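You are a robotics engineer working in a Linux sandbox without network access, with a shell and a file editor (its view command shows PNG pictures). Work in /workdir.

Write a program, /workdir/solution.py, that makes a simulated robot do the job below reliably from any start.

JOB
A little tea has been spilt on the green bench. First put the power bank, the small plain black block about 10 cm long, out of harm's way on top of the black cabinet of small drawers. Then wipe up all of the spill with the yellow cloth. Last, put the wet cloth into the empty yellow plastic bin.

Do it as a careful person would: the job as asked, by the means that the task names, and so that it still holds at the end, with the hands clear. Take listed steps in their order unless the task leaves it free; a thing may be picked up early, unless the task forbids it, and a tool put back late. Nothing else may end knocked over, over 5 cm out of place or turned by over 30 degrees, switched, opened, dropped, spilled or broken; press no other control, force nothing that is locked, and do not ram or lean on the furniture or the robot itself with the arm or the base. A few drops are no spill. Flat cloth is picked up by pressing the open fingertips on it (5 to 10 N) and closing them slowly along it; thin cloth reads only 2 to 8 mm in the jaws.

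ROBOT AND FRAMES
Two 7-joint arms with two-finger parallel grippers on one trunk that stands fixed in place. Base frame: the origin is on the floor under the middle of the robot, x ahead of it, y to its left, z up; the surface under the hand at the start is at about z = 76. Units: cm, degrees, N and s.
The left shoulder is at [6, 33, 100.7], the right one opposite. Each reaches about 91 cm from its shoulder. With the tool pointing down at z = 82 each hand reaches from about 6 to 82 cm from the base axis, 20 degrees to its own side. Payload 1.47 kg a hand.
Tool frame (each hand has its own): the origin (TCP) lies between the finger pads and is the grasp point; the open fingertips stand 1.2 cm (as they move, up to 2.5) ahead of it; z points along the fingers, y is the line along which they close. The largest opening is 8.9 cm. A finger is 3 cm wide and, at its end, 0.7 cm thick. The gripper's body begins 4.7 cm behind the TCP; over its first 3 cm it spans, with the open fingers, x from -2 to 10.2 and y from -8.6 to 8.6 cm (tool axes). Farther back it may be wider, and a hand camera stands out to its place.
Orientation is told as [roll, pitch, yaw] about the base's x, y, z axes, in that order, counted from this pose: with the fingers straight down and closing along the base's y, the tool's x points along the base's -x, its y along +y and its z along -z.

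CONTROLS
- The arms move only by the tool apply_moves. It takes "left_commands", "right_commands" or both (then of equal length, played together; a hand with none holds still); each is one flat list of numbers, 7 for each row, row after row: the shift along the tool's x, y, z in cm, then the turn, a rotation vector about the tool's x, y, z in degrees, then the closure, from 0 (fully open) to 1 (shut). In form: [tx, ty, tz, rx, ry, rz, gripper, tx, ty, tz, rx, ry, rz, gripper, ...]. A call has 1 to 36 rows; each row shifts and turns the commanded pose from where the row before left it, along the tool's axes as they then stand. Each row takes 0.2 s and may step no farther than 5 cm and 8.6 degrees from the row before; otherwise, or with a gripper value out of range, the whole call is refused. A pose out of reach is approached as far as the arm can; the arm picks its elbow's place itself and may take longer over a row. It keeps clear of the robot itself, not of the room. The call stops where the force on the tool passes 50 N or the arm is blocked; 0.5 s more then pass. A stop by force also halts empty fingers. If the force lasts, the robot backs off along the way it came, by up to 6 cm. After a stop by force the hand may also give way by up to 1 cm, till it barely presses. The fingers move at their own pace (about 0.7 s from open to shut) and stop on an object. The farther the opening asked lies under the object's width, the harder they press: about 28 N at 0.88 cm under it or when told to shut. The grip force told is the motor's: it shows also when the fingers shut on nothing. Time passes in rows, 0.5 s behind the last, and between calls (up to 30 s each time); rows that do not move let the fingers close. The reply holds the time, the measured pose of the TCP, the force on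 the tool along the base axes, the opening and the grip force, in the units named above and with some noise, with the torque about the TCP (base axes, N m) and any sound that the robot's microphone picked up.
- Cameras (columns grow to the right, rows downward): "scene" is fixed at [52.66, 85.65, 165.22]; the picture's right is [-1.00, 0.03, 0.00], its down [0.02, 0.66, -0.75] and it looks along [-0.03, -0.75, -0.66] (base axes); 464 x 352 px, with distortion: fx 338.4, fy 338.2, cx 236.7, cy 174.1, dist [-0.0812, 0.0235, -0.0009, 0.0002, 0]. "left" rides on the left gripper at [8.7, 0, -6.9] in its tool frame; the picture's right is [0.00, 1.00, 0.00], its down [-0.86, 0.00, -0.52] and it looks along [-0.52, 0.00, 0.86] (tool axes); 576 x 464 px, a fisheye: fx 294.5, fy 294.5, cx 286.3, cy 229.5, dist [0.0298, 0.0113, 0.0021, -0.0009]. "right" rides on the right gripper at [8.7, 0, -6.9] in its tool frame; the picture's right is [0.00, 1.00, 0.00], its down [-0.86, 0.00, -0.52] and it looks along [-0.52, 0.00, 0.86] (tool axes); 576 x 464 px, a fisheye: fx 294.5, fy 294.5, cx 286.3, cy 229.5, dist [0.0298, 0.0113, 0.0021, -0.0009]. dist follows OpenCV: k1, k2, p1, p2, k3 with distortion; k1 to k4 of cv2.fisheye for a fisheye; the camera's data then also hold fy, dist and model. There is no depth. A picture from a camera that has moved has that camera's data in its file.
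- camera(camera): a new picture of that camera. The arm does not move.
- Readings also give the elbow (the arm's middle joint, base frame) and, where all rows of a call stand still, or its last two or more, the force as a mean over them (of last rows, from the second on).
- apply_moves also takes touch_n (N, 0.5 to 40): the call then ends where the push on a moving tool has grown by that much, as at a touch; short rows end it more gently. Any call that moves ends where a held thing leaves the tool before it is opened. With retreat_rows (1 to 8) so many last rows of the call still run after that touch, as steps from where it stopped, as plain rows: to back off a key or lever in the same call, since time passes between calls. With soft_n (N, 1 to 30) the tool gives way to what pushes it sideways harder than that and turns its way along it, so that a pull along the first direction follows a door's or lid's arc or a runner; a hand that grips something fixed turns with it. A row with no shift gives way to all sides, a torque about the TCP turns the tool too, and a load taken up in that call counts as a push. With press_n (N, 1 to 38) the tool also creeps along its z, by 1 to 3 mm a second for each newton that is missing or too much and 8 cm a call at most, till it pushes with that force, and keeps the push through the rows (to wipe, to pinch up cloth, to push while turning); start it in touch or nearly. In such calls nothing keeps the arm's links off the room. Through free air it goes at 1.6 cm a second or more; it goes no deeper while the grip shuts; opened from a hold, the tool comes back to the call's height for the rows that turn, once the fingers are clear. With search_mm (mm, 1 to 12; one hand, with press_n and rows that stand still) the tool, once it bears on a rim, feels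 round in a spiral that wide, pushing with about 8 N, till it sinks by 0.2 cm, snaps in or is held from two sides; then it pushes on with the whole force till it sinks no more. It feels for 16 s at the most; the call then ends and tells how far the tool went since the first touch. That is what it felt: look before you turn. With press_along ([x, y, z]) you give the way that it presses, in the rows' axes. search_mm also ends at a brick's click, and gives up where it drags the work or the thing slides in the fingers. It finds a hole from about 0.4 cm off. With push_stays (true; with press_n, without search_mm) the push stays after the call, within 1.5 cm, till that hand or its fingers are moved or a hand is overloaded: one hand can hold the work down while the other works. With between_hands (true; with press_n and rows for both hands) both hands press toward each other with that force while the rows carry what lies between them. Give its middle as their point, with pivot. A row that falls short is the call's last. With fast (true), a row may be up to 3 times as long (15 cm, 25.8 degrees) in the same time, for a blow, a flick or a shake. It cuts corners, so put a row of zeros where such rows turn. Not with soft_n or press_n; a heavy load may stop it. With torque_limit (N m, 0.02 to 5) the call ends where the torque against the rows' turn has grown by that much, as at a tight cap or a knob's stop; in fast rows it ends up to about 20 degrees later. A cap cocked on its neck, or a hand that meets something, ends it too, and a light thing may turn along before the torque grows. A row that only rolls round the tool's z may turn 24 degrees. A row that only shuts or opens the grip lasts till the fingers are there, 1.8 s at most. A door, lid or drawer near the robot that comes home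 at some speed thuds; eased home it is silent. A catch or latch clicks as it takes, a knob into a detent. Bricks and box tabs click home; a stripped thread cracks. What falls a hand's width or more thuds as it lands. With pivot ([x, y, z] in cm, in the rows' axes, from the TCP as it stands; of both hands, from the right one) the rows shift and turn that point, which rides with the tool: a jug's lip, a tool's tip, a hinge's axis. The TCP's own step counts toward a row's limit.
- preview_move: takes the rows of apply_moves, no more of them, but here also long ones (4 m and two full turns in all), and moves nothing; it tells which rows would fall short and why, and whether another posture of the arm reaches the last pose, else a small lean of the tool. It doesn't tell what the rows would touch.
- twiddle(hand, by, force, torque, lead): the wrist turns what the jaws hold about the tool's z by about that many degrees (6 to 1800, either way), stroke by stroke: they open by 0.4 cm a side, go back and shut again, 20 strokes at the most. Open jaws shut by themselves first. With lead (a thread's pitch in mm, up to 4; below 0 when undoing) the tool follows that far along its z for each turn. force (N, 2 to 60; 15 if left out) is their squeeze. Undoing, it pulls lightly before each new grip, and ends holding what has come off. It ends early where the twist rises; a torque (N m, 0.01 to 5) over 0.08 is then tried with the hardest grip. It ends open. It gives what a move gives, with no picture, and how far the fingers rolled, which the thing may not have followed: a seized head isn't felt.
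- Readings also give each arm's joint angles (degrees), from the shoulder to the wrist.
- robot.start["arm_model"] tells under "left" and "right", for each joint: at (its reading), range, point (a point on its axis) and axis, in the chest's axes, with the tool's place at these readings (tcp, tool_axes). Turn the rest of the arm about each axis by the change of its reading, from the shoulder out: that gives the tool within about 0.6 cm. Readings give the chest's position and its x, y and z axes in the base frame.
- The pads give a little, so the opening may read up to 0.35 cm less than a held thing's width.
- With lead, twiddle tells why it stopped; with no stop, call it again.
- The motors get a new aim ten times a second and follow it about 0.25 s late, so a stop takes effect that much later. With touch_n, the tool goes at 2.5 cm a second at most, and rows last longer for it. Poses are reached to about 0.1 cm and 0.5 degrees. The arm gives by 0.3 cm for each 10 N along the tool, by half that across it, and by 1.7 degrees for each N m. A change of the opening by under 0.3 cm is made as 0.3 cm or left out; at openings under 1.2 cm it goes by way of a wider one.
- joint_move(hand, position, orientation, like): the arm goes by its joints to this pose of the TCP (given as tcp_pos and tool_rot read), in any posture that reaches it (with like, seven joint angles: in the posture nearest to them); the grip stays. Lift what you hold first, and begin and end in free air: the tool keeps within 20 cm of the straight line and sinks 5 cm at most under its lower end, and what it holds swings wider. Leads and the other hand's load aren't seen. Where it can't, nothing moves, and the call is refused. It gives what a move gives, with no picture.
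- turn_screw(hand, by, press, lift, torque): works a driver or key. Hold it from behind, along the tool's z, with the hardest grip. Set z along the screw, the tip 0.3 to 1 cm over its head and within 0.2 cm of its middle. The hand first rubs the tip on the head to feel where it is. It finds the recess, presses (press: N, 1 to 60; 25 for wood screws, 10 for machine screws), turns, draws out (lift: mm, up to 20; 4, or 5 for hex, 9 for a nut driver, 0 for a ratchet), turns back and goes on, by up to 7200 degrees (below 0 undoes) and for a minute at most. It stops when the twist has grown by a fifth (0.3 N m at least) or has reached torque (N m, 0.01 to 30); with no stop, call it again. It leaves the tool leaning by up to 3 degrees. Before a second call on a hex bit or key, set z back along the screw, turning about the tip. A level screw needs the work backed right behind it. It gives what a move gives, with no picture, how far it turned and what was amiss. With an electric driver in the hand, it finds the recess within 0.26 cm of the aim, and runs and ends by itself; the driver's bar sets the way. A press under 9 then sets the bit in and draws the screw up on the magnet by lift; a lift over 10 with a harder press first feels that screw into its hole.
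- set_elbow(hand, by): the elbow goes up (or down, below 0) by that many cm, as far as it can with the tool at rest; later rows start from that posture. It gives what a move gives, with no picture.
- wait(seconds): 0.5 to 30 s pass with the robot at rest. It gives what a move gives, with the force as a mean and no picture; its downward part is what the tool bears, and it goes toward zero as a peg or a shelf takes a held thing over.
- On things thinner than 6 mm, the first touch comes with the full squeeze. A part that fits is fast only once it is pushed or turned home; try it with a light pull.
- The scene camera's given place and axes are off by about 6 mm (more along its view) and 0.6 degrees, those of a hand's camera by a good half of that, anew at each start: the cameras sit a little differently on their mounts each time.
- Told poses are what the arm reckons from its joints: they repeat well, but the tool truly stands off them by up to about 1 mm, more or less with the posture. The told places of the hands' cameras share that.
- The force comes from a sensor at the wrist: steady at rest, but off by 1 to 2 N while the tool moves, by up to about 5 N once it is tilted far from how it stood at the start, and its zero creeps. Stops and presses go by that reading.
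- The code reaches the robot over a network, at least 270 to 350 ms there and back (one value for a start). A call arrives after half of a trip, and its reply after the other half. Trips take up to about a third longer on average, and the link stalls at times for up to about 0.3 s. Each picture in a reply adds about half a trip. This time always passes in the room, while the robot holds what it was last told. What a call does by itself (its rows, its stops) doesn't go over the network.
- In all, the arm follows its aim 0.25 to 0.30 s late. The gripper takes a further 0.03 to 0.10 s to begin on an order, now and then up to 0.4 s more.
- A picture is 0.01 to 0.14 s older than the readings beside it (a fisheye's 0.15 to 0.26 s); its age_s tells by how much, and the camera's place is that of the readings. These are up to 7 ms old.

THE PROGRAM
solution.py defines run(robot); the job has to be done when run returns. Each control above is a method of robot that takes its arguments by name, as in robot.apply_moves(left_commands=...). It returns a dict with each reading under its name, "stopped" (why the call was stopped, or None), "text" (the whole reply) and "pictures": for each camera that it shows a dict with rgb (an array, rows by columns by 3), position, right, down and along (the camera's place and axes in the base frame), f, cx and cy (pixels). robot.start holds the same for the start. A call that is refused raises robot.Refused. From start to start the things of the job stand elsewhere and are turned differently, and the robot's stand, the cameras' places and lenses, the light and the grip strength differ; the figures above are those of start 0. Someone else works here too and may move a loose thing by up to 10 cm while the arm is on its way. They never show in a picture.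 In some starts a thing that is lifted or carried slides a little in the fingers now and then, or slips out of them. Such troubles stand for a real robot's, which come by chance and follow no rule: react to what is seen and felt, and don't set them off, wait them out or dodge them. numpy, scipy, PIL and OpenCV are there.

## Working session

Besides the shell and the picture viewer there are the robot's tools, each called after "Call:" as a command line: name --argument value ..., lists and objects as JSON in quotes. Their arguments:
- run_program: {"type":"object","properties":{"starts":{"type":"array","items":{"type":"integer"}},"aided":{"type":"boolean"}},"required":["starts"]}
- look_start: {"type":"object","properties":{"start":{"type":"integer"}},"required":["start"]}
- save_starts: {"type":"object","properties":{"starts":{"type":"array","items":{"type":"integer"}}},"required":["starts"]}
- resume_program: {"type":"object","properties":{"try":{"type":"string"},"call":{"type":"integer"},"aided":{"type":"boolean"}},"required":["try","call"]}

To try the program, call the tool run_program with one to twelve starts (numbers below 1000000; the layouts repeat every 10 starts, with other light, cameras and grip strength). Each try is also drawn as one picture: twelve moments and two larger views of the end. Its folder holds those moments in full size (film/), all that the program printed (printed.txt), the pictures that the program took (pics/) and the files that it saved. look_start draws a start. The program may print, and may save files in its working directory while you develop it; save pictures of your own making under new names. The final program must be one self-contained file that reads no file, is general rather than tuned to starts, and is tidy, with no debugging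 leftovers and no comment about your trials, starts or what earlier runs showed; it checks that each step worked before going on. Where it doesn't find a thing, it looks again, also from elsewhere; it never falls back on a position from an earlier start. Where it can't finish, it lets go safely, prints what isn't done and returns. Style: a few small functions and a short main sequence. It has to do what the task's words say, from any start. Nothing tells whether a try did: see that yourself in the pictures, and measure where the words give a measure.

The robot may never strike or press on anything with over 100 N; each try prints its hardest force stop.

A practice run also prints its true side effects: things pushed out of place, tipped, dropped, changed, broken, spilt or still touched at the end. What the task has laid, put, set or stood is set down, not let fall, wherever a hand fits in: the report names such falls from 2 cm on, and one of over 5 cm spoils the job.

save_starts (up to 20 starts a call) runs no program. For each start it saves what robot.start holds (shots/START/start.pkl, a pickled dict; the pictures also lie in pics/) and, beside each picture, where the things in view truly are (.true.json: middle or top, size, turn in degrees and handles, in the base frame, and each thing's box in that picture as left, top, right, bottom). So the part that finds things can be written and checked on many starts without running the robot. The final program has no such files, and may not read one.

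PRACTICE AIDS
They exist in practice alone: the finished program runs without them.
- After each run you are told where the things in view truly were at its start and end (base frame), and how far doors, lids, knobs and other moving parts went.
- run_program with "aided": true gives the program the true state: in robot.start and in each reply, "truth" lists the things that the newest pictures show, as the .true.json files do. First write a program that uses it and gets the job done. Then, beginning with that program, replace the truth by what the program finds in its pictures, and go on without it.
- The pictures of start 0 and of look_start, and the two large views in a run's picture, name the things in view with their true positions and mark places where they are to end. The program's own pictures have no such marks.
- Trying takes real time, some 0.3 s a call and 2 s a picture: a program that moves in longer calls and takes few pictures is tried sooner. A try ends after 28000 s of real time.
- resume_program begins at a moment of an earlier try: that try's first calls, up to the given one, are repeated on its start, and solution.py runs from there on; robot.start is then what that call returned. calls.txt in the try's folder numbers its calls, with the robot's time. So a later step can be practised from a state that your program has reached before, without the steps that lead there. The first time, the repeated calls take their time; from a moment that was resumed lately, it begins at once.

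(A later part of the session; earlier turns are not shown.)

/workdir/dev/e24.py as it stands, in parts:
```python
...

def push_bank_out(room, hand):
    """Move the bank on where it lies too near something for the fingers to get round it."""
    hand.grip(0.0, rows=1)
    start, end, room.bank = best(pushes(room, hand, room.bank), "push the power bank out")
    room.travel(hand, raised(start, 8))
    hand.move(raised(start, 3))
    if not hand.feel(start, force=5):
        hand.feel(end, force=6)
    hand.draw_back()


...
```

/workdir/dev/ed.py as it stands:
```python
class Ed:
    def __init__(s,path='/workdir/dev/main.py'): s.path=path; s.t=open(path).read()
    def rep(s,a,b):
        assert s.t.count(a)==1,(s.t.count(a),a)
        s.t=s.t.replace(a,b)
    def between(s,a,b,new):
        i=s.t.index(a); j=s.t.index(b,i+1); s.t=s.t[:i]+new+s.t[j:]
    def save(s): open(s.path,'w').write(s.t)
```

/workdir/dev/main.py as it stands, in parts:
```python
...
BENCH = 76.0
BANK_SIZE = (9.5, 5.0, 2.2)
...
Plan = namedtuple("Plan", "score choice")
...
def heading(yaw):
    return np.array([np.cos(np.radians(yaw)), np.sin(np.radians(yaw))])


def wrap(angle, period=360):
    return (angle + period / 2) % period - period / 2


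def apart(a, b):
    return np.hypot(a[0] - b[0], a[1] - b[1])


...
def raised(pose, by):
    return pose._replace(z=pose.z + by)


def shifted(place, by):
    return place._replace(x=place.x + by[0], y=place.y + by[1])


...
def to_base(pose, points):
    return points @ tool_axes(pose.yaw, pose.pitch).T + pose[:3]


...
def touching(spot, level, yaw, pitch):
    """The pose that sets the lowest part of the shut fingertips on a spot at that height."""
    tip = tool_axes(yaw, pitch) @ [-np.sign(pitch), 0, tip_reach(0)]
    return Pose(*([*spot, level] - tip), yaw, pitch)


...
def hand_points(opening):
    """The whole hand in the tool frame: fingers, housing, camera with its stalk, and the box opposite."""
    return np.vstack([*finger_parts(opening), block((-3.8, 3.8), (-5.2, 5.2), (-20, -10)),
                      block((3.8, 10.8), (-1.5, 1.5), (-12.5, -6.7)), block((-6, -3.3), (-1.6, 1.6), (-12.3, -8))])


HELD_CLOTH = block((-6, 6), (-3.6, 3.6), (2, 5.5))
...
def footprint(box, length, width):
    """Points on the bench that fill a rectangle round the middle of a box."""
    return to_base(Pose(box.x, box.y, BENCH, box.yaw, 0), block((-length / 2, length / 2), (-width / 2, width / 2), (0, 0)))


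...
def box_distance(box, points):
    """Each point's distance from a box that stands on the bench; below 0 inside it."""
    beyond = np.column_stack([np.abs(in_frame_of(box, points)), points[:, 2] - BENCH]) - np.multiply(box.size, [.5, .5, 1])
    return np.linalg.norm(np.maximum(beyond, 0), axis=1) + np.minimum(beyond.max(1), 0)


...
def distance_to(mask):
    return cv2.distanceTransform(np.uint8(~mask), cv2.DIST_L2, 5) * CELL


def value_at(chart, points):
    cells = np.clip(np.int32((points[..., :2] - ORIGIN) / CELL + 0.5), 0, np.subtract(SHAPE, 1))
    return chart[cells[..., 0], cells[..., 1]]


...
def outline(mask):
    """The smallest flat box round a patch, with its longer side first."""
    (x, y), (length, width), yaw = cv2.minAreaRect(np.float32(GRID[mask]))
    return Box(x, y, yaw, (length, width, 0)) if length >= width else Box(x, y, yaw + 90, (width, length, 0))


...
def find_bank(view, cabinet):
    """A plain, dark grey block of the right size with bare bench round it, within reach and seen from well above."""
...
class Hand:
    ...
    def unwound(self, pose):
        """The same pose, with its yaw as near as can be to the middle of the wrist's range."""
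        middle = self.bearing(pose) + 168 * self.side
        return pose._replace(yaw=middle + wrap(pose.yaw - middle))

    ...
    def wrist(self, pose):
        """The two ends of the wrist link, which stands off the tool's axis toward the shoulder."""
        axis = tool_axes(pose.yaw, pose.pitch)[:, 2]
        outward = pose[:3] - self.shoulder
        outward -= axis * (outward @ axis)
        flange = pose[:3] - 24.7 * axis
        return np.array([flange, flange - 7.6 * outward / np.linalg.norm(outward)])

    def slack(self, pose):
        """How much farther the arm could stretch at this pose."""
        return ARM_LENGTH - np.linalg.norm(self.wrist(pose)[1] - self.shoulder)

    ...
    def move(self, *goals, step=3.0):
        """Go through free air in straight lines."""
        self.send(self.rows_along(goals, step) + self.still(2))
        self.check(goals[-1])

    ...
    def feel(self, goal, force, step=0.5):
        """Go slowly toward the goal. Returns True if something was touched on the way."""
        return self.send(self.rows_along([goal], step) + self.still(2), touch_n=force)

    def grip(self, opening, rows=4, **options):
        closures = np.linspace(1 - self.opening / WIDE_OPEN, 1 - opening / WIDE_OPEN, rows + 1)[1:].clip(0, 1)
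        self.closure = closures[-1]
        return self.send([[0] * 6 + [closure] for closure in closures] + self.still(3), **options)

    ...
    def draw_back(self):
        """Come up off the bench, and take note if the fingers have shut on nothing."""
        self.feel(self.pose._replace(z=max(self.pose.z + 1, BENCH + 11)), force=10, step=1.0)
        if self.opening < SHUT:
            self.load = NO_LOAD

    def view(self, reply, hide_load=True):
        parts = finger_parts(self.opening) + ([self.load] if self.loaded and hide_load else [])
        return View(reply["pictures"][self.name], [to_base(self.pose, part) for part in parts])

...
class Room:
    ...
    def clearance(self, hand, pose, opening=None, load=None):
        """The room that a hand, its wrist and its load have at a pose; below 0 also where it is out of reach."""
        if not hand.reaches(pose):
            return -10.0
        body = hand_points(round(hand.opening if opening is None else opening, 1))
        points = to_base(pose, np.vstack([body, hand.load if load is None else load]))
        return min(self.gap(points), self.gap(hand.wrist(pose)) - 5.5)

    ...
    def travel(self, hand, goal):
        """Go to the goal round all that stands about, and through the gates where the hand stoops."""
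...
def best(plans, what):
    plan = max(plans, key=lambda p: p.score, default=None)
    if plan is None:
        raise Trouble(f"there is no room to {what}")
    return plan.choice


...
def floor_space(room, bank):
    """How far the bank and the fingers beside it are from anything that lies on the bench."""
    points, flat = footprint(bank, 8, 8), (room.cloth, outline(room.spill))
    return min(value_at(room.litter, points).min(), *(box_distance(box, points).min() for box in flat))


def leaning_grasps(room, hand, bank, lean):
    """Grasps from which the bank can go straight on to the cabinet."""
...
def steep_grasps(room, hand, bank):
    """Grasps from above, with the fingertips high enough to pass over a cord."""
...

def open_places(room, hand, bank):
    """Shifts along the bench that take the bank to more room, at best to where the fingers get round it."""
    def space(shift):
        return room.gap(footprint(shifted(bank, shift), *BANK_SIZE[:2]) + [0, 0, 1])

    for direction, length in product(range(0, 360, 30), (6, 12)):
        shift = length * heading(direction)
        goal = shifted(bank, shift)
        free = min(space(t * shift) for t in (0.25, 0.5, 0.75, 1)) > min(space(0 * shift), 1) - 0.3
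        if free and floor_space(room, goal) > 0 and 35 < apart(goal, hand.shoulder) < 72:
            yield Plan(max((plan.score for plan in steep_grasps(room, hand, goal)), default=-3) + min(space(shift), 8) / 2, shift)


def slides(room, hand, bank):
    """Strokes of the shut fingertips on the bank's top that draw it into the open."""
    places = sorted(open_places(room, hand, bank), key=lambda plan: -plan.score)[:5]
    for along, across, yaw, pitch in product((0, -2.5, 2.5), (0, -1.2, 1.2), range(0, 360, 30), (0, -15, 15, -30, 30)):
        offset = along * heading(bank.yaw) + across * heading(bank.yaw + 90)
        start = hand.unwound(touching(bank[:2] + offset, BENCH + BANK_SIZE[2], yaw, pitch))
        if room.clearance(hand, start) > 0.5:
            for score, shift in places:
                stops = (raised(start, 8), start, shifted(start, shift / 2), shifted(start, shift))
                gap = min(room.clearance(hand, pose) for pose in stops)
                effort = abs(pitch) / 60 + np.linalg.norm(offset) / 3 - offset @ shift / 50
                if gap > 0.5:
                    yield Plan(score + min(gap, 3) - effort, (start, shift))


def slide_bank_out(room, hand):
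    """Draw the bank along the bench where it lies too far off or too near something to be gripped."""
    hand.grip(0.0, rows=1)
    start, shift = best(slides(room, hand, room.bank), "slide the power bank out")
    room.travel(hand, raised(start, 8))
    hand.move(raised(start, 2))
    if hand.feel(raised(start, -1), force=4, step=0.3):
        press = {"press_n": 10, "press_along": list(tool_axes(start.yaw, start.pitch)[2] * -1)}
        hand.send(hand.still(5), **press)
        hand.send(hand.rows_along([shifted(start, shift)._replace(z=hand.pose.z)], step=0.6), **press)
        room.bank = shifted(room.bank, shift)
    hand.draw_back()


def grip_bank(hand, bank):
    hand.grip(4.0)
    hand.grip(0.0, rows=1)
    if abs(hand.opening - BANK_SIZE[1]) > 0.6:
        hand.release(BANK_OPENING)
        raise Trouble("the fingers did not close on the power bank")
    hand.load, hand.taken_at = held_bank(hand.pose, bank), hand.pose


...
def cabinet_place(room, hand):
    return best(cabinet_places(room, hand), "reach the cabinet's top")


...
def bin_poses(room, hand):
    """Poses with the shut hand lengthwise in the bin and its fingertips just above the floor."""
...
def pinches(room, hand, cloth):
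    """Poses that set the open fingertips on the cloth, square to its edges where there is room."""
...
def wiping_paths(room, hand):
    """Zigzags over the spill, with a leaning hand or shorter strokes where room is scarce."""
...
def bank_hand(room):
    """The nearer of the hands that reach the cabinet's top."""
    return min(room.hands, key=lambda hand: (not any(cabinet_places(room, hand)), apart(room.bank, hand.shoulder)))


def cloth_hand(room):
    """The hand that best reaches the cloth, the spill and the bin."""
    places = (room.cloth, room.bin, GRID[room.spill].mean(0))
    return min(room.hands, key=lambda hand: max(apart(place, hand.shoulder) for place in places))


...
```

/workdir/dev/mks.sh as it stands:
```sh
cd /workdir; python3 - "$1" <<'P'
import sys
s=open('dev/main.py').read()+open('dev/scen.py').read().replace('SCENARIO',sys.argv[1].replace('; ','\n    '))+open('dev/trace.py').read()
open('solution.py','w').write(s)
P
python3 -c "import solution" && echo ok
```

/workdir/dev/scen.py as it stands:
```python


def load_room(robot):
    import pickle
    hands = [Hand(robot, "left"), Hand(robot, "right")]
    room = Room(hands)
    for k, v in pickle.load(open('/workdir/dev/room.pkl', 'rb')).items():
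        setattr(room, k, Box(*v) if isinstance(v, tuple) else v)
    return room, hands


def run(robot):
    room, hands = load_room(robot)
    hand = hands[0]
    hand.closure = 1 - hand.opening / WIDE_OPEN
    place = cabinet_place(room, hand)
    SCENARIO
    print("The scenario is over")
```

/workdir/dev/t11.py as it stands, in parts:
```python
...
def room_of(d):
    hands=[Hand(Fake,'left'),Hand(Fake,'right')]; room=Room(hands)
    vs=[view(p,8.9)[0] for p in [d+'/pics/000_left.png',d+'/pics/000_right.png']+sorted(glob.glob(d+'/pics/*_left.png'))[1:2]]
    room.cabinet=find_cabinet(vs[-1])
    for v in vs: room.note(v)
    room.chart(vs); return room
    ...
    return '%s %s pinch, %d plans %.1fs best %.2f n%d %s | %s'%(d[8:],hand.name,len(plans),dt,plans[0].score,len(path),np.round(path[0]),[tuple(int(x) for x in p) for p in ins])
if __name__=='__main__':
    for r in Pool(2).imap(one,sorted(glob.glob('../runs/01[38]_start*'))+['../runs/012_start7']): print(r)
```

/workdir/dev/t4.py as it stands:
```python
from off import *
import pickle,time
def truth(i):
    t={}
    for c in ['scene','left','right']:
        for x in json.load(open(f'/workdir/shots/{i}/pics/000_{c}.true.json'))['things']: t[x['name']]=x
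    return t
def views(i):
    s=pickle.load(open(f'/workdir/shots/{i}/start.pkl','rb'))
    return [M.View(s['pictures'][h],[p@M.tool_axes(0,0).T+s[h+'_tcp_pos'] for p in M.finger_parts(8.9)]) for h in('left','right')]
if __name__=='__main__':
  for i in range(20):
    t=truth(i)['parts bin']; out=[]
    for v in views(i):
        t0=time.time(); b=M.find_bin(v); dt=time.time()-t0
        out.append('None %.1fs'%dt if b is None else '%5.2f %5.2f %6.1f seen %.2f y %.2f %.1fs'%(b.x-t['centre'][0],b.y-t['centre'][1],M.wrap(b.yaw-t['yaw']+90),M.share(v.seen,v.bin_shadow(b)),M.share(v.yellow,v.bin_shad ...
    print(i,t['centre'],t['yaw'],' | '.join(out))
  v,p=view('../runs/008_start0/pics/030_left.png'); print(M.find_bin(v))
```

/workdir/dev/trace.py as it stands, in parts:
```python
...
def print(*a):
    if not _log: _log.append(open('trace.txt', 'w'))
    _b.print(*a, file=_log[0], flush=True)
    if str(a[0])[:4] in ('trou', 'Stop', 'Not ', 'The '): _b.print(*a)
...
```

Call:
resume_program --try "runs/029_start53" --call 27 --aided true

```text
start 53: the program crashed; ended at 230 s after 59 calls; force stops 0; side effects: none; picture: runs/030_start53/film.png
truly, at the start (base frame, cm): power bank middle [72.0, 15.5, 77.1], turned 7.0 degrees; parts cabinet top top [83.5, -7.0, 106.0], turned -90.0 degrees; microfibre cloth middle [34.4, -7.3, 76.3], its own corners [[28.5, -1.0, 76.5], [28.4, -12.6, 76.5], [39.9, -13.5, 76.3], [40.1, -1.8, 76.3]], 100% lying open; parts bin middle [53.5, -19.6, 82.2], turned -151.0 degrees
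truly, at the end (base frame, cm): parts cabinet top top [83.5, -7.0, 106.0], turned -90.0 degrees; microfibre cloth middle [34.4, -7.3, 76.3], its own corners [[28.5, -1.0, 76.5], [28.4, -12.6, 76.5], [39.9, -13.5, 76.3], [40.1, -1.8, 76.3]], 100% lying open; parts bin middle [53.5, -19.6, 82.2], turned -151.0 degrees; top second parts cabinet drawer middle [83.0, -2.2, 100.8], slid to 0.0 (shut 0.0, open 12.5); top left parts cabinet drawer middle [83.0, 7.5, 100.8], slid to 0.0 (shut 0.0, open 12.5); top third parts cabinet drawer middle [83.0, -11.9, 100.8], slid to 0.0 (shut 0.0, open 12.5); second second parts cabinet drawer middle [83.0, -2.2, 93.5], slid to 0.0 (shut 0.0, open 12.5); second left parts cabinet drawer middle [83.0, 7.5, 93.5], slid to 0.0 (shut 0.0, open 12.5); second third parts cabinet drawer middle [83.0, -11.9, 93.5], slid to 0.0 (shut 0.0, open 12.5); top right parts cabinet drawer middle [83.0, -21.6, 100.8], slid to 0.0 (shut 0.0, open 12.5); third second parts cabinet drawer middle [83.0, -2.2, 86.2], slid to 0.0 (shut 0.0, open 12.5); third left parts cabinet drawer middle [83.0, 7.5, 86.2], slid to 0.0 (shut 0.0, open 12.5); second right parts cabinet drawer middle [83.0, -21.6, 93.5], slid to 0.0 (shut 0.0, open 12.5); third third parts cabinet drawer middle [83.0, -11.9, 86.2], slid to 0.0 (shut 0.0, open 12.5); bottom second parts cabinet drawer middle [83.0, -2.2, 78.9], slid to 0.0 (shut 0.0, open 12.5); third right parts cabinet drawer middle [83.0, -21.6, 86.2], slid to 0.0 (shut 0.0, open 12.5)
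truly, parts that move: top left parts cabinet drawer slides from 0 (shut) to 125 (open) mm: 0 at the start, 0 to 0 on the way, 0 at the end; top second parts cabinet drawer slides from 0 (shut) to 125 (open) mm: 0 at the start, 0 to 0 on the way, 0 at the end; second left parts cabinet drawer slides from 0 (shut) to 125 (open) mm: 0 at the start, 0 to 0 on the way, 0 at the end; third left parts cabinet drawer slides from 0 (shut) to 125 (open) mm: 0 at the start, 0 to 0 on the way, 0 at the end; bottom left parts cabinet drawer slides from 0 (shut) to 125 (open) mm: 0 at the start, 0 to 0 on the way, 0 at the end; third second parts cabinet drawer slides from 0 (shut) to 125 (open) mm: 0 at the start, 0 to 0 on the way, 0 at the end; second second parts cabinet drawer slides from 0 (shut) to 125 (open) mm: 0 at the start, 0 to 0 on the way, 0 at the end; bottom second parts cabinet drawer slides from 0 (shut) to 125 (open) mm: 0 at the start, 0 to 0 on the way, 0 at the end
trouble: there is no room to take the power bank
trouble: there is no room to take the power bank
trouble: there is no room to take the power bank
Traceback (most recent call last):
  File "solution.py", line 1132, in run
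    _run(Proxy())
    ~~~~^^^^^^^^^
  File "solution.py", line 1082, in run
    persist(put_bank_away, bank_is_on_cabinet, room, hand, tries=3)
    ~~~~~~~^^^^^^^^^^^^^^^^^^^^^^^^^^^^^^^^^^^^^^^^^^^^^^^^^^^^^^^^
  File "solution.py", line 1042, in persist
    raise Trouble(f"{tries} tries were not enough")
<run_path>.Trouble: 3 tries were not enough
```

```bash
cd /workdir && grep -v "fit_bin\|find_bin\|reach the cab" runs/030_start53/trace.txt | cut -c1-210 | head -60
```

```text
1 camera left [('power bank', [81.6, 17.3, 77.1], 7.0), ('microfibre', [34.4, -7.3, 76.3], None), ('parts bin', [53.5, -19.6, 82.2], -151.0)]
   find_bank  -> Box(81.75 17.57 187.1 )
2 camera left [('power bank', [81.6, 17.3, 77.1], 7.0), ('microfibre', [34.4, -7.3, 76.3], None), ('parts bin', [53.5, -19.6, 82.2], -151.0)]
   find_bank  -> Box(81.70 17.53 188.7 )
3 t72 l n4  [50.05, 18.07, 118.07] [0.1, 35.1, 179.8] o 0.0 F [-0.5, -1.4, 0.3] j [2, -27, 16, 120, -4, 52, 20]  
   best ['slide the power bank out'] -> Pose(81.53 17.83 80.80 300.0 -30.0) [-6.         10.39230485]
4 t82 l n36  [78.33, 17.91, 93.36] [0.1, -29.8, -59.9] o 0.0 F [0.3, -1.0, 0.7] j [-7, 46, 21, 66, 11, 51, 120]  
5 t85 l n5  [81.51, 17.89, 88.75] [0.0, -29.8, -59.9] o 0.0 F [0.4, -0.9, 1.1] j [-4, 57, 19, 52, 9, 53, 119]  
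6 t87 l n4  [81.46, 17.86, 82.72] [-0.1, -29.7, -59.9] o 0.0 F [0.6, -1.2, 1.1] j [-4, 61, 19, 55, 10, 47, 116]  
7 t89 l n12 {'touch_n': 4} [81.63, 17.86, 81.01] [-0.2, -30.2, -59.8] o 0.0 F [0.4, -1.0, 2.0] j [-4, 63, 19, 55, 11, 46, 115] the force on the tool changed by as much 
8 t91 l n5 {'press_n': 10, 'press_along': [np.float64(0.5), np.float64(-5.551115123125783e-17), np.float64(0.8660254037844386)]} [81.57, 17.86, 81.02] [0.1, -30.5, -59.9] o 0.0 F [-3.0, -0.4, 10.1] j [-4, 63, 1
9 t96 l n20 {'press_n': 10, 'press_along': [np.float64(0.5), np.float64(-5.551115123125783e-17), np.float64(0.8660254037844386)]} [75.86, 27.73, 78.83] [0.4, -30.5, -60.5] o 0.0 F [3.5, -6.5, 8.8] j [-18, 51, 2
10 t100 l n11 {'touch_n': 10} [75.59, 28.19, 86.22] [-0.4, -29.8, -60.1] o 0.0 F [0.3, -1.2, 1.1] j [-18, 44, 21, 80, 16, 45, 105]  
11 t103 l n4  [75.58, 28.19, 86.21] [-0.5, -29.8, -60.1] o 7.77 F [0.8, -1.3, 1.1] j [-18, 44, 21, 80, 16, 45, 105]  
12 t109 l n27  [54.09, 33.93, 118.05] [-0.2, 35.0, 179.8] o 7.77 F [-0.6, -1.5, 0.3] j [-14, -24, 10, 119, 8, 49, -7]  
13 camera left [('power bank', [81.6, 17.3, 77.1], 7.0), ('microfibre', [34.4, -7.3, 76.3], None), ('parts bin', [53.5, -19.6, 82.2], -151.0)]
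   find_bank  -> Box(81.80 17.37 6.3 )
trouble: there is no room to take the power bank
14 t112 l n4 {'touch_n': 10} [54.06, 33.92, 119.0] [-0.2, 35.0, 179.8] o 7.77 F [-0.9, -1.6, 0.1] j [-14, -24, 10, 117, 8, 51, -7]  
15 t116 l n17  [79.59, -1.59, 113.52] [0.3, 51.9, 165.2] o 7.77 F [-0.4, -2.2, 1.1] j [13, 40, 23, 57, -39, 36, 31]  
16 camera left [('power bank', [81.6, 17.3, 77.1], 7.0), ('microfibre', [34.4, -7.3, 76.3], None), ('parts bin', [53.5, -19.6, 82.2], -151.0)]
   find_bank_on_top  -> None
17 t119 l n4  [74.72, -0.23, 113.24] [0.3, 52.0, 164.7] o 7.77 F [-0.5, -2.4, 0.9] j [9, 27, 23, 78, -39, 28, 36]  
18 camera left [('power bank', [81.6, 17.3, 77.1], 7.0), ('microfibre', [34.4, -7.3, 76.3], None), ('parts bin', [53.5, -19.6, 82.2], -151.0)]
   find_bank_on_top  -> None
19 camera left [('power bank', [81.6, 17.3, 77.1], 7.0), ('microfibre', [34.4, -7.3, 76.3], None), ('parts bin', [53.5, -19.6, 82.2], -151.0)]
   find_bank  -> None
20 t125 l n13  [49.96, 17.91, 118.01] [-0.2, 35.3, -179.8] o 7.77 F [-0.8, -1.6, 0.2] j [0, -27, 18, 120, -3, 52, 21]  
21 camera left [('power bank', [81.6, 17.3, 77.1], 7.0), ('microfibre', [34.4, -7.3, 76.3], None), ('parts bin', [53.5, -19.6, 82.2], -151.0)]
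   find_bank  -> Box(81.81 17.57 187.1 )
22 t128 l n4  [49.96, 17.9, 118.01] [-0.2, 35.3, -179.8] o 0.0 F [-0.7, -1.5, 0.3] j [0, -27, 18, 120, -3, 52, 21]  
   best ['slide the power bank out'] -> Pose(81.63 17.87 80.80 300.0 -30.0) [-6.         10.39230485]
23 t138 l n36  [78.45, 17.84, 93.48] [-0.1, -30.3, -60.1] o 0.0 F [0.5, -0.9, 1.9] j [-8, 46, 22, 66, 10, 51, 120]  
24 t139 l n5  [81.54, 17.74, 88.7] [-0.2, -30.2, -60.0] o 0.0 F [0.5, -1.0, 0.9] j [-4, 58, 21, 52, 8, 53, 119]  
25 t141 l n4  [81.64, 17.92, 82.81] [0.1, -29.7, -60.2] o 0.0 F [0.8, -1.1, 1.0] j [-4, 62, 20, 54, 9, 48, 117]  
26 t144 l n13 {'touch_n': 4} [81.67, 17.9, 81.04] [-0.1, -30.2, -60.0] o 0.0 F [0.4, -1.2, 1.4] j [-4, 63, 20, 55, 9, 46, 116] the force on the tool changed by as much 
27 t146 l n5 {'press_n': 10, 'press_along': [np.float64(0.5), np.float64(-5.551115123125783e-17), np.float64(0.8660254037844386)]} [81.71, 17.89, 81.03] [0.1, -30.4, -60.2] o 0.0 F [-2.8, -0.3, 9.9] j [-4, 63, 
28 t151 l n21 {'press_n': 10, 'press_along': [np.float64(0.5), np.float64(-5.551115123125783e-17), np.float64(0.8660254037844386)]} [75.83, 27.61, 78.84] [0.2, -30.7, -60.2] o 0.0 F [3.5, -6.6, 8.9] j [-19, 51,
29 t155 l n11 {'touch_n': 10} [75.62, 28.05, 86.16] [-0.5, -29.6, -59.4] o 0.0 F [0.4, -1.1, 1.1] j [-18, 44, 22, 81, 15, 44, 106]  
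30 t158 l n4  [75.62, 28.05, 86.15] [-0.5, -29.6, -59.4] o 7.77 F [0.5, -0.9, 1.2] j [-18, 44, 22, 81, 15, 44, 106]  
31 t164 l n27  [53.9, 34.1, 117.98] [0.0, 35.0, 179.6] o 7.77 F [-0.5, -1.9, 0.5] j [-15, -24, 10, 120, 9, 49, -8]  
32 camera left [('power bank', [81.6, 17.3, 77.1], 7.0), ('microfibre', [34.4, -7.3, 76.3], None), ('parts bin', [53.5, -19.6, 82.2], -151.0)]
   find_bank  -> Box(81.74 17.47 7.1 )
trouble: there is no room to take the power bank
33 t167 l n4 {'touch_n': 10} [53.91, 34.09, 118.96] [0.0, 35.0, 179.7] o 7.77 F [-0.5, -1.5, 0.3] j [-15, -24, 10, 118, 9, 51, -8]  
34 t171 l n17  [79.67, -1.51, 113.39] [-0.2, 52.2, 164.9] o 7.77 F [-0.3, -2.2, 1.0] j [13, 41, 24, 57, -40, 35, 32]  
35 camera left [('power bank', [81.6, 17.3, 77.1], 7.0), ('microfibre', [34.4, -7.3, 76.3], None), ('parts bin', [53.5, -19.6, 82.2], -151.0)]
   find_bank_on_top  -> None
36 t174 l n4  [74.75, -0.18, 113.31] [0.2, 51.8, 164.8] o 7.77 F [-0.6, -2.1, 0.8] j [8, 27, 24, 78, -40, 29, 37]  
37 camera left [('power bank', [81.6, 17.3, 77.1], 7.0), ('microfibre', [34.4, -7.3, 76.3], None), ('parts bin', [53.5, -19.6, 82.2], -151.0)]
   find_bank_on_top  -> None
38 camera left [('power bank', [81.6, 17.3, 77.1], 7.0), ('microfibre', [34.4, -7.3, 76.3], None), ('parts bin', [53.5, -19.6, 82.2], -151.0)]
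   find_bank  -> None
39 t180 l n13  [49.98, 17.89, 117.97] [-0.2, 35.1, -179.9] o 7.77 F [-0.7, -1.4, 0.1] j [-1, -27, 20, 120, -2, 52, 20]  
40 camera left [('power bank', [81.6, 17.3, 77.1], 7.0), ('microfibre', [34.4, -7.3, 76.3], None), ('parts bin', [53.5, -19.6, 82.2], -151.0)]
   find_bank  -> Box(81.77 17.58 187.1 )
41 t183 l n4  [49.99, 17.87, 117.98] [-0.2, 35.1, -179.9] o 0.0 F [-0.8, -1.4, 0.4] j [-1, -27, 20, 120, -2, 52, 20]  
   best ['slide the power bank out'] -> Pose(81.60 17.88 80.80 300.0 -30.0) [-6.         10.39230485]
42 t193 l n36  [78.51, 17.78, 93.53] [-0.1, -30.3, -60.0] o 0.0 F [0.3, -1.3, 0.9] j [-8, 46, 23, 65, 9, 52, 120]  
43 t195 l n5  [81.67, 17.78, 88.79] [-0.1, -30.3, -60.1] o 0.0 F [0.3, -1.1, 1.1] j [-5, 58, 22, 52, 7, 53, 120]  
```

```bash
cd /workdir/dev && python3 - <<'EOF'
from ed import Ed
e=Ed()
e.between("def open_places(room, hand, bank):","def grip_bank(",'''def open_places(room, hand, bank):
    """Shifts square to the bank's sides that keep it within reach, at best to where the fingers get round it."""
    def space(shift):
        return room.gap(footprint(shifted(bank, shift), *BANK_SIZE[:2]) + [0, 0, 1])

    for side, length in product(range(4), (5, 10)):
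        way = heading(bank.yaw + 90 * side)
        goal = shifted(bank, length * way)
        free = min(space(part * way) for part in range(2, length + 1)) > min(space(0 * way), 1.5) - 1
        if free and floor_space(room, goal) > 0 and apart(goal, hand.shoulder) < max(apart(bank, hand.shoulder), 72):
            grasp = max((plan.score for plan in steep_grasps(room, hand, goal)), default=-3)
            yield Plan(grasp + min(space(length * way), 8) / 2 + min(space(25 * way), 8) / 8, (side, length))


def pushes(room, hand, bank):
    """Strokes of the shut fingertips against a side of the bank that bring it into the open."""
    for score, (side, length) in open_places(room, hand, bank):
        way = heading(bank.yaw + 90 * side)
        for run_up, turn, pitch in product((3.0, 2.2), range(0, 360, 15), (0, -15, 15, -27, 27, -36, 36)):
            behind = bank[:2] - way * (BANK_SIZE[side % 2] / 2 + run_up)
            start = hand.unwound(touching(behind, BENCH + 0.7, bank.yaw + turn, pitch))
            if room.clearance(hand, start) > 0.3:
                stroke = way * (run_up - 1 + length)
                stops = (raised(start, 6), start, shifted(start, stroke / 2), shifted(start, stroke))
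                gap = min(room.clearance(hand, pose) for pose in stops)
                if gap > 0.3:
                    effort = (abs(pitch) + abs(wrap(turn, 90))) / 30
                    yield Plan(score + min(gap, 2) + run_up - effort, (start, stops[-1], shifted(bank, length * way)))


def push_bank_out(room, hand):
    """Move the bank on where it lies too far off or too near something for the fingers to get round it."""
    hand.grip(0.0, rows=1)
    start, end, room.bank = best(pushes(room, hand, room.bank), "push the power bank out")
    room.travel(hand, raised(start, 6))
    hand.move(raised(start, 3))
    if not hand.feel(start, force=5):
        hand.feel(end, force=20)
    hand.draw_back()


''')
e.rep("        slide_bank_out(room, hand)\n","        push_bank_out(room, hand)\n")
e.save()
EOF
cat > t19.py <<'EOF'
from t11 import *
d='../runs/029_start53'
room=room_of(d); hand=room.hands[0]; hand.opening=0.0
bank=find_bank(view(f'{d}/pics/036_left.png',7.8)[0],room.cabinet)
t0=time.time()
print([(round(s,1),np.round(c)) for s,c in sorted(open_places(room,hand,bank),key=lambda p:-p.score)], time.time()-t0)
pl=sorted(pushes(room,hand,bank),key=lambda p:-p.score); print(len(pl),time.time()-t0)
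for p in pl[:5]: print(round(p.score,2),np.round(p.choice[0],1),np.round(p.choice[1],1))
for pitch in (27,36,45,52):
  for yaw in (142,157,172,187):
    s=hand.unwound(touching(bank[:2]+heading(7)*(4.75+2.2),BENCH+.7,yaw,pitch)); print(pitch,yaw,round(hand.slack(s),1),round(hand.slack(raised(s,6)),1),round(room.gap(to_base(s,hand_points(0.0))),1),round(room.gap(hand.wrist(s))-5.5,1))
EOF
python3 t19.py; ls -d ../runs/0{19,28,29}_*; grep -h -o "power bank middle \[[^]]*\]" ../runs/029_start5*/printed.txt | head
```

```text
[(np.float64(8.2), array([ 3, 10])), (np.float64(6.3), array([3, 5])), (np.float64(3.2), array([ 0, 10])), (np.float64(-0.9), array([0, 5]))] 0.11930203437805176
6 0.38222384452819824
4.75 [ 88.9  18.7  79.3 157.1  36. ] [ 77.   17.2  79.3 157.1  36. ]
3.95 [ 88.1  18.6  79.3 157.1  36. ] [ 77.   17.2  79.3 157.1  36. ]
1.28 [ 88.9  18.7  79.3 157.1  36. ] [ 81.9  17.8  79.3 157.1  36. ]
1.08 [ 88.8  18.5  79.3 172.1  36. ] [ 81.9  17.7  79.3 172.1  36. ]
0.48 [ 88.1  18.6  79.3 157.1  36. ] [ 81.9  17.8  79.3 157.1  36. ]
27 142 -2.9 -2.9 1.5 8.0
27 157 -1.9 -1.9 1.7 5.4
27 172 -1.6 -1.6 1.3 2.5
27 187 -2.1 -2.1 -0.3 -0.5
36 142 -0.3 -0.1 2.7 9.9
36 157 0.9 1.2 2.2 6.8
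36 172 1.3 1.6 1.5 3.0
36 187 0.7 0.9 -0.5 -0.9
45 142 1.7 2.2 3.9 11.5
45 157 3.0 3.6 2.7 8.4
45 172 3.4 4.0 1.7 4.3
45 187 2.8 3.4 -0.5 0.3
52 142 2.8 3.5 4.4 12.3
52 157 4.1 5.0 3.0 9.8
52 172 4.4 5.3 1.8 5.7
52 187 3.9 4.7 -0.5 1.9
../runs/019_start30
../runs/019_start32
../runs/019_start35
../runs/019_start36
../runs/019_start38
../runs/028_start31
../runs/028_start33
../runs/028_start34
../runs/028_start37
../runs/028_start39
../runs/028_start46
../runs/029_start50
../runs/029_start51
../runs/029_start52
../runs/029_start53
../runs/029_start56
```

```bash
cd /workdir/dev && cat > t20.py <<'EOF'
from t11 import *
def one(d):
    room=room_of('../runs/'+d); hand=bank_hand(room); hand.opening=0.0
    b0=room.bank; lean=cabinet_place(room,hand).pitch
    n={'grasp':0,'push':0}; bad=[]; pushed=[]
    for a,r in product(range(0,360,15),(5,7.5,10)):
        b=shifted(b0,r*heading(a))
        if room.gap(footprint(b,9.5,5)+[0,0,1])<0.3: continue
        first=b
        for k in range(4):
            if list(leaning_grasps(room,hand,b,lean)) or list(steep_grasps(room,hand,b)):
                n['push' if k else 'grasp']+=1; break
            pl=list(pushes(room,hand,b))
            if not pl: bad.append((round(first.x,1),round(first.y,1),k,round(room.gap(footprint(first,9.5,5)+[0,0,1]),1))); break
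            b=best(pl,'')[2]
        else: bad.append((round(first.x,1),round(first.y,1),'loop'))
    return '%s %s bank %.0f %.0f %.0f bin %.0f %.0f cab y %.0f %s bad %s'%(d,hand.name,*b0[:3],*room.bin[:2],room.cabinet.y,n,str(bad).replace('np.float64',''))
if __name__=='__main__':
    for r in Pool(2).imap(one,'029_start50 029_start51 029_start52 029_start53 028_start34 019_start35 029_start56 028_start37 019_start38 028_start39'.split()): print(r,flush=True)
EOF
python3 t20.py
```

```text
029_start50 left bank 54 35 108 bin 62 -3 cab y 3 {'grasp': 72, 'push': 0} bad []
029_start51 left bank 48 15 111 bin 59 -15 cab y -2 {'grasp': 72, 'push': 0} bad []
029_start52 left bank 49 19 90 bin 57 -16 cab y -1 {'grasp': 72, 'push': 0} bad []
029_start53 left bank 72 16 183 bin 53 -19 cab y -7 {'grasp': 43, 'push': 5} bad [((79.7), (15.8), 0, (1.1)), ((82.2), (15.8), 0, (1.1))]
028_start34 left bank 54 21 45 bin 59 -18 cab y -8 {'grasp': 72, 'push': 0} bad []
019_start35 left bank 44 32 0 bin 64 -10 cab y 4 {'grasp': 71, 'push': 1} bad []
029_start56 left bank 55 26 220 bin 56 2 cab y -9 {'grasp': 62, 'push': 3} bad []
028_start37 left bank 57 10 207 bin 59 -19 cab y -8 {'grasp': 72, 'push': 0} bad []
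019_start38 left bank 69 24 149 bin 60 -15 cab y -2 {'grasp': 59, 'push': 0} bad []
028_start39 left bank 51 12 137 bin 60 -5 cab y 4 {'grasp': 53, 'push': 0} bad []
```

```bash
cd /workdir/dev && python3 - <<'EOF'
from ed import Ed
e=Ed()
e.between("def pushes(room, hand, bank):","def push_bank_out(",'''def pushes(room, hand, bank):
    """Strokes of the shut fingertips against a side of the bank that bring it into the open."""
    styles = list(product((3.0, 2.2), (0, -1.5, 1.5), range(0, 360, 15), (0, -15, 15, -27, 27, -36, 36)))
    for (score, (side, length)), (run_up, aside, turn, pitch) in product(open_places(room, hand, bank), styles):
        way, across = heading(bank.yaw + 90 * side), heading(bank.yaw + 90 * side + 90)
        behind = bank[:2] - way * (BANK_SIZE[side % 2] / 2 + run_up) + across * aside
        start = hand.unwound(touching(behind, BENCH + 0.7, bank.yaw + turn, pitch))
        if room.clearance(hand, start) > 0.3:
            stroke = way * (run_up - 1 + length)
            stops = (raised(start, 6), start, shifted(start, stroke / 2), shifted(start, stroke))
            gap = min(room.clearance(hand, pose) for pose in stops)
            if gap > 0.3:
                effort = (abs(pitch) + abs(wrap(turn, 90))) / 30 + abs(aside)
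                yield Plan(score + min(gap, 2) + run_up - effort, (start, stops[-1], shifted(bank, length * way)))


''')
e.save()
EOF
python3 t19.py | head -7; time python3 t20.py | cut -c1-200; sh mks.sh 'room.sight_bank(hand.look()); persist(put_bank_away, bank_is_on_cabinet, room, hand, tries=3)'
```

```text
[(np.float64(8.2), array([ 3, 10])), (np.float64(6.3), array([3, 5])), (np.float64(3.2), array([ 0, 10])), (np.float64(-0.9), array([0, 5]))] 0.12875628471374512
24 0.7610068321228027
4.75 [ 88.9  18.7  79.3 157.1  36. ] [ 77.   17.2  79.3 157.1  36. ]
4.53 [ 88.6  20.   79.3 172.1  36. ] [ 76.7  18.5  79.3 172.1  36. ]
4.47 [ 88.7  20.2  79.3 157.1  36. ] [ 76.8  18.7  79.3 157.1  36. ]
4.11 [ 88.6  19.9  79.3 187.1  36. ] [ 76.7  18.4  79.3 187.1  36. ]
4.11 [ 88.6  19.9  79.3   7.1 -36. ] [ 76.7  18.4  79.3   7.1 -36. ]
029_start50 left bank 54 35 108 bin 62 -3 cab y 3 {'grasp': 72, 'push': 0} bad []
029_start51 left bank 48 15 111 bin 59 -15 cab y -2 {'grasp': 72, 'push': 0} bad []
029_start52 left bank 49 19 90 bin 57 -16 cab y -1 {'grasp': 72, 'push': 0} bad []
029_start53 left bank 72 16 183 bin 53 -19 cab y -7 {'grasp': 43, 'push': 7} bad []
028_start34 left bank 54 21 45 bin 59 -18 cab y -8 {'grasp': 72, 'push': 0} bad []
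019_start35 left bank 44 32 0 bin 64 -10 cab y 4 {'grasp': 71, 'push': 1} bad []
029_start56 left bank 55 26 220 bin 56 2 cab y -9 {'grasp': 62, 'push': 3} bad []
028_start37 left bank 57 10 207 bin 59 -19 cab y -8 {'grasp': 72, 'push': 0} bad []
019_start38 left bank 69 24 149 bin 60 -15 cab y -2 {'grasp': 59, 'push': 0} bad []
028_start39 left bank 51 12 137 bin 60 -5 cab y 4 {'grasp': 53, 'push': 0} bad []
ok
real	0m46.045s
user	1m28.560s
sys	0m0.262s
```

Call:
resume_program --try "runs/029_start53" --call 27 --aided true

```text
start 53: the program ran to its end; ended at 180 s after 50 calls; force stops 0; side effects: none; picture: runs/031_start53/film.png
truly, at the start (base frame, cm): power bank middle [72.0, 15.5, 77.1], turned 7.0 degrees; parts cabinet top top [83.5, -7.0, 106.0], turned -90.0 degrees; microfibre cloth middle [34.4, -7.3, 76.3], its own corners [[28.5, -1.0, 76.5], [28.4, -12.6, 76.5], [39.9, -13.5, 76.3], [40.1, -1.8, 76.3]], 100% lying open; parts bin middle [53.5, -19.6, 82.2], turned -151.0 degrees
truly, at the end (base frame, cm): power bank middle [83.3, -2.5, 107.1], turned -16.0 degrees; parts cabinet top top [83.5, -7.0, 106.0], turned -90.0 degrees; microfibre cloth middle [34.4, -7.3, 76.3], its own corners [[28.5, -1.0, 76.5], [28.4, -12.6, 76.5], [39.9, -13.5, 76.3], [40.1, -1.8, 76.3]], 100% lying open; parts bin middle [53.5, -19.6, 82.2], turned -151.0 degrees; top second parts cabinet drawer middle [83.0, -2.2, 100.8], slid to 0.0 (shut 0.0, open 12.5); top left parts cabinet drawer middle [83.0, 7.5, 100.8], slid to 0.0 (shut 0.0, open 12.5); top third parts cabinet drawer middle [83.0, -11.9, 100.8], slid to 0.0 (shut 0.0, open 12.5); second second parts cabinet drawer middle [83.0, -2.2, 93.5], slid to 0.0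 (shut 0.0, open 12.5); second left parts cabinet drawer middle [83.0, 7.5, 93.5], slid to 0.0 (shut 0.0, open 12.5); second third parts cabinet drawer middle [83.0, -11.9, 93.5], slid to 0.0 (shut 0.0, open 12.5); top right parts cabinet drawer middle [83.0, -21.6, 100.8], slid to 0.0 (shut 0.0, open 12.5); second right parts cabinet drawer middle [83.0, -21.6, 93.5], slid to 0.0 (shut 0.0, open 12.5); third third parts cabinet drawer middle [83.0, -11.9, 86.2], slid to 0.0 (shut 0.0, open 12.5); third right parts cabinet drawer middle [83.0, -21.6, 86.2], slid to 0.0 (shut 0.0, open 12.5); bottom second parts cabinet drawer middle [83.0, -2.2, 78.9], slid to 0.0 (shut 0.0, open 12.5); bottom third parts cabinet drawer middle [83.0, -11.9, 78.9], slid to 0.0 (shut 0.0, open 12.5)
truly, parts that move: top left parts cabinet drawer slides from 0 (shut) to 125 (open) mm: 0 at the start, 0 to 0 on the way, 0 at the end; top second parts cabinet drawer slides from 0 (shut) to 125 (open) mm: 0 at the start, 0 to 0 on the way, 0 at the end; second left parts cabinet drawer slides from 0 (shut) to 125 (open) mm: 0 at the start, 0 to 0 on the way, 0 at the end; third left parts cabinet drawer slides from 0 (shut) to 125 (open) mm: 0 at the start, 0 to 0 on the way, 0 at the end; bottom left parts cabinet drawer slides from 0 (shut) to 125 (open) mm: 0 at the start, 0 to 0 on the way, 0 at the end; third second parts cabinet drawer slides from 0 (shut) to 125 (open) mm: 0 at the start, 0 to 0 on the way, 0 at the end; bottom second parts cabinet drawer slides from 0 (shut) to 125 (open) mm: 0 at the start, 0 to 0 on the way, 0 at the end; second second parts cabinet drawer slides from 0 (shut) to 125 (open) mm: 0 at the start, 0 to 0 on the way, 0 at the end
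The scenario is over
```

```bash
cd /workdir && grep -v "fit_bin\|find_bin\|reach the cab" runs/031_start53/trace.txt | sed "s/, ('microf.*//; s/the force on the tool changed by as much/TOUCH/" | cut -c1-170 | head -36
```

```text
1 camera left [('power bank', [81.6, 17.3, 77.1], 7.0)
   find_bank  -> Box(81.69 17.58 6.3 )
2 camera left [('power bank', [81.6, 17.3, 77.1], 7.0)
   find_bank  -> Box(81.62 17.58 7.1 )
3 t72 l n4  [50.05, 18.05, 118.07] [0.1, 35.1, 179.8] o 0.0 F [-0.7, -1.4, 0.3] j [2, -27, 16, 120, -4, 52, 20]  
   best ['push the power bank out'] -> Pose(88.74 18.78 79.25 157.1 36.0) Pose(76.83 17.29 79.25 157.1 36.0) Box(71.70 16.34 7.1 )
4 t80 l n28  [88.68, 18.89, 85.13] [0.0, 35.9, 157.0] o 0.0 F [-0.5, -1.5, 0.8] j [3, 67, 10, 46, 1, 32, -19]  
5 t81 l n3  [88.74, 18.73, 82.2] [0.0, 35.9, 157.0] o 0.0 F [-0.3, -1.7, 0.9] j [3, 70, 10, 44, 1, 30, -19]  
6 t84 l n8 {'touch_n': 5} [88.72, 18.8, 79.25] [0.0, 35.8, 157.5] o 0.0 F [-0.1, -1.6, 1.1] j [4, 74, 10, 43, 1, 28, -19]  
7 t91 l n26 {'touch_n': 20} [77.05, 17.41, 79.57] [-0.3, 36.4, 156.9] o 0.0 F [2.8, -0.9, 4.8] j [1, 47, 12, 95, 2, 3, -18]  
8 t95 l n10 {'touch_n': 10} [76.87, 17.29, 86.7] [-0.2, 36.1, 156.9] o 0.0 F [-0.3, -1.8, 0.7] j [1, 38, 12, 96, 3, 10, -17]  
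9 t98 l n4  [76.94, 17.66, 86.51] [0.0, 36.1, 157.3] o 7.81 F [0.3, 1.8, -0.5] j [0, 38, 12, 96, 3, 10, -17]  
10 t103 l n16  [49.93, 17.97, 118.18] [0.3, 34.9, 179.8] o 7.81 F [-0.6, -1.7, 0.1] j [12, -26, 9, 120, -9, 53, 24]  
11 camera left [('power bank', [71.2, 16.0, 77.1], 8.0)
   find_bank  -> Box(71.43 16.41 186.3 )
   best ['take the power bank'] -> Pose(69.28 16.18 79.27 186.3 15.0)
12 t108 l n15  [69.31, 16.14, 87.32] [0.0, 15.3, -173.6] o 7.81 F [-0.3, -0.4, 0.2] j [9, 31, 8, 93, -15, 41, 32]  
13 camera left [('power bank', [71.2, 16.0, 77.1], 8.0)
   find_bank  -> Box(71.22 16.02 187.9 )
   best ['take the power bank'] -> Pose(69.07 15.72 79.27 187.9 15.0)
14 t110 l n3  [69.07, 15.73, 87.32] [0.0, 14.9, -172.5] o 7.81 F [-0.3, -0.7, 0.1] j [10, 31, 7, 93, -15, 42, 34]  
15 t112 l n4  [69.14, 15.68, 82.75] [0.1, 14.9, -172.0] o 7.81 F [-0.5, -0.6, 0.1] j [11, 35, 6, 94, -16, 36, 36]  
16 t115 l n9 {'touch_n': 6} [69.01, 15.74, 79.22] [0.1, 15.0, -172.0] o 7.81 F [-0.3, -0.6, 0.3] j [11, 39, 5, 95, -17, 32, 37]  
17 camera left [('power bank', [71.2, 16.0, 77.1], 8.0)
   find_bank  -> Box(71.14 15.97 188.7 )
18 t118 l n7  [69.01, 15.71, 79.25] [0.1, 15.0, -172.0] o 4.99 F [-0.5, -0.5, -0.1] j [11, 39, 5, 95, -17, 32, 37]  
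19 t120 l n4  [69.01, 15.7, 79.24] [0.1, 15.0, -172.0] o 4.99 F [-1.5, -0.5, 0.3] j [11, 39, 5, 95, -17, 32, 37]  
   best ['lay the power bank down'] -> Pose(65.80 22.39 79.24 169.9 15.0)
20 t123 l n6  [69.0, 15.75, 84.23] [0.1, 14.9, -172.0] o 4.99 F [-0.4, -0.8, -1.9] j [11, 34, 6, 95, -15, 38, 35]  
21 t125 l n6  [65.82, 22.35, 84.25] [-0.3, 14.8, 170.0] o 4.99 F [-0.3, -0.8, -1.3] j [-2, 26, 13, 109, -11, 30, 8]  
22 t126 l n4  [65.76, 22.37, 80.77] [0.0, 15.1, 170.0] o 4.99 F [-0.4, -0.6, -1.3] j [-1, 29, 12, 110, -13, 25, 9]  
23 t129 l n13 {'touch_n': 5} [65.9, 22.44, 79.24] [0.0, 15.2, 170.0] o 4.99 F [-0.8, -0.4, 0.3] j [-1, 31, 11, 110, -13, 23, 9] TOUCH 
24 t132 l n7  [65.91, 22.42, 79.26] [0.0, 15.2, 170.0] o 7.77 F [-0.2, -0.6, 0.4] j [-1, 31, 11, 110, -13, 23, 9]  
25 t134 l n4  [65.86, 22.43, 81.72] [0.0, 15.2, 170.0] o 7.77 F [-0.3, -0.7, 0.1] j [-2, 28, 12, 110, -12, 26, 8]  
26 t137 l n8 {'touch_n': 10} [65.87, 22.36, 87.03] [0.0, 15.2, 170.0] o 7.77 F [-0.2, -0.8, 0.2] j [-3, 23, 14, 108, -9, 33, 6]  
27 t139 l n4  [65.86, 22.37, 87.01] [0.0, 15.2, 170.0] o 7.77 F [-0.3, -0.7, 0.3] j [-3, 23, 14, 108, -9, 33, 6]  
```

```bash
cd /workdir/dev && cat > t21.py <<'EOF'
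from t11 import *
def one(d):
    room=room_of('../runs/'+d); hand=cloth_hand(room); c0,b0=room.cloth,room.bin
    bad=[]; n=0
    for a,r in product(range(0,360,30),(5,10)):
        c=shifted(c0,r*heading(a))
        if room.gap(footprint(c,12,12)+[0,0,1])<0.3: continue
        n+=1
        if not any(pinches(room,hand,c)): bad.append((round(c.x),round(c.y),round(room.gap(footprint(c,12,12)+[0,0,1]),1)))
    hand.pose=best(pinches(room,hand,c0),'x'); hand.opening=0.8; hand.load=HELD_CLOTH
    bb=[]; m=0
    for a,r in product(range(0,360,45),(5,10)):
        room.bin=shifted(b0,r*heading(a)); fp=footprint(room.bin,23.5,15)
        if box_distance(room.cabinet,fp+[0,0,1]).min()<2 or value_at(distance_to(room.spill),fp).min()<1 or box_distance(c0,fp).min()<0.5: continue
        m+=1
        if not any(bin_poses(room,hand)): bb.append(('bin',round(room.bin.x),round(room.bin.y)))
        if not any(wiping_paths(room,hand)): bb.append(('wipe',round(room.bin.x),round(room.bin.y),round(value_at(distance_to(room.spill),fp).min(),1)))
    return str((d,hand.name,n,bad,m,bb)).replace('np.float64','').replace('np.float32','')
if __name__=='__main__':
    for r in Pool(2).imap(one,'029_start50 029_start51 029_start52 029_start53 028_start34 019_start35 029_start56 028_start37 019_start38 028_start39'.split()): print(r,flush=True)
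EOF
time python3 t21.py
```

```text
('029_start50', 'right', 22, [], 7, [])
('029_start51', 'right', 24, [], 13, [])
('029_start52', 'right', 23, [], 14, [])
('029_start53', 'right', 16, [], 8, [])
('028_start34', 'right', 24, [], 12, [])
('019_start35', 'right', 23, [], 8, [])
('029_start56', 'left', 21, [], 11, [('wipe', 48, 9, (1.6)), ('wipe', 51, 2, (1.2))])
('028_start37', 'right', 18, [], 9, [])
('019_start38', 'right', 24, [], 13, [])
('028_start39', 'right', 21, [], 9, [])
real	0m23.598s
user	0m41.773s
sys	0m0.226s
```

```bash
cd /workdir && cp dev/main.py solution.py && python3 -c "import solution; print('ok')" && awk 'length>125' solution.py | wc -l && grep -n "pickle\|open(\|trace\|truth" solution.py
```

```text
ok
0
```

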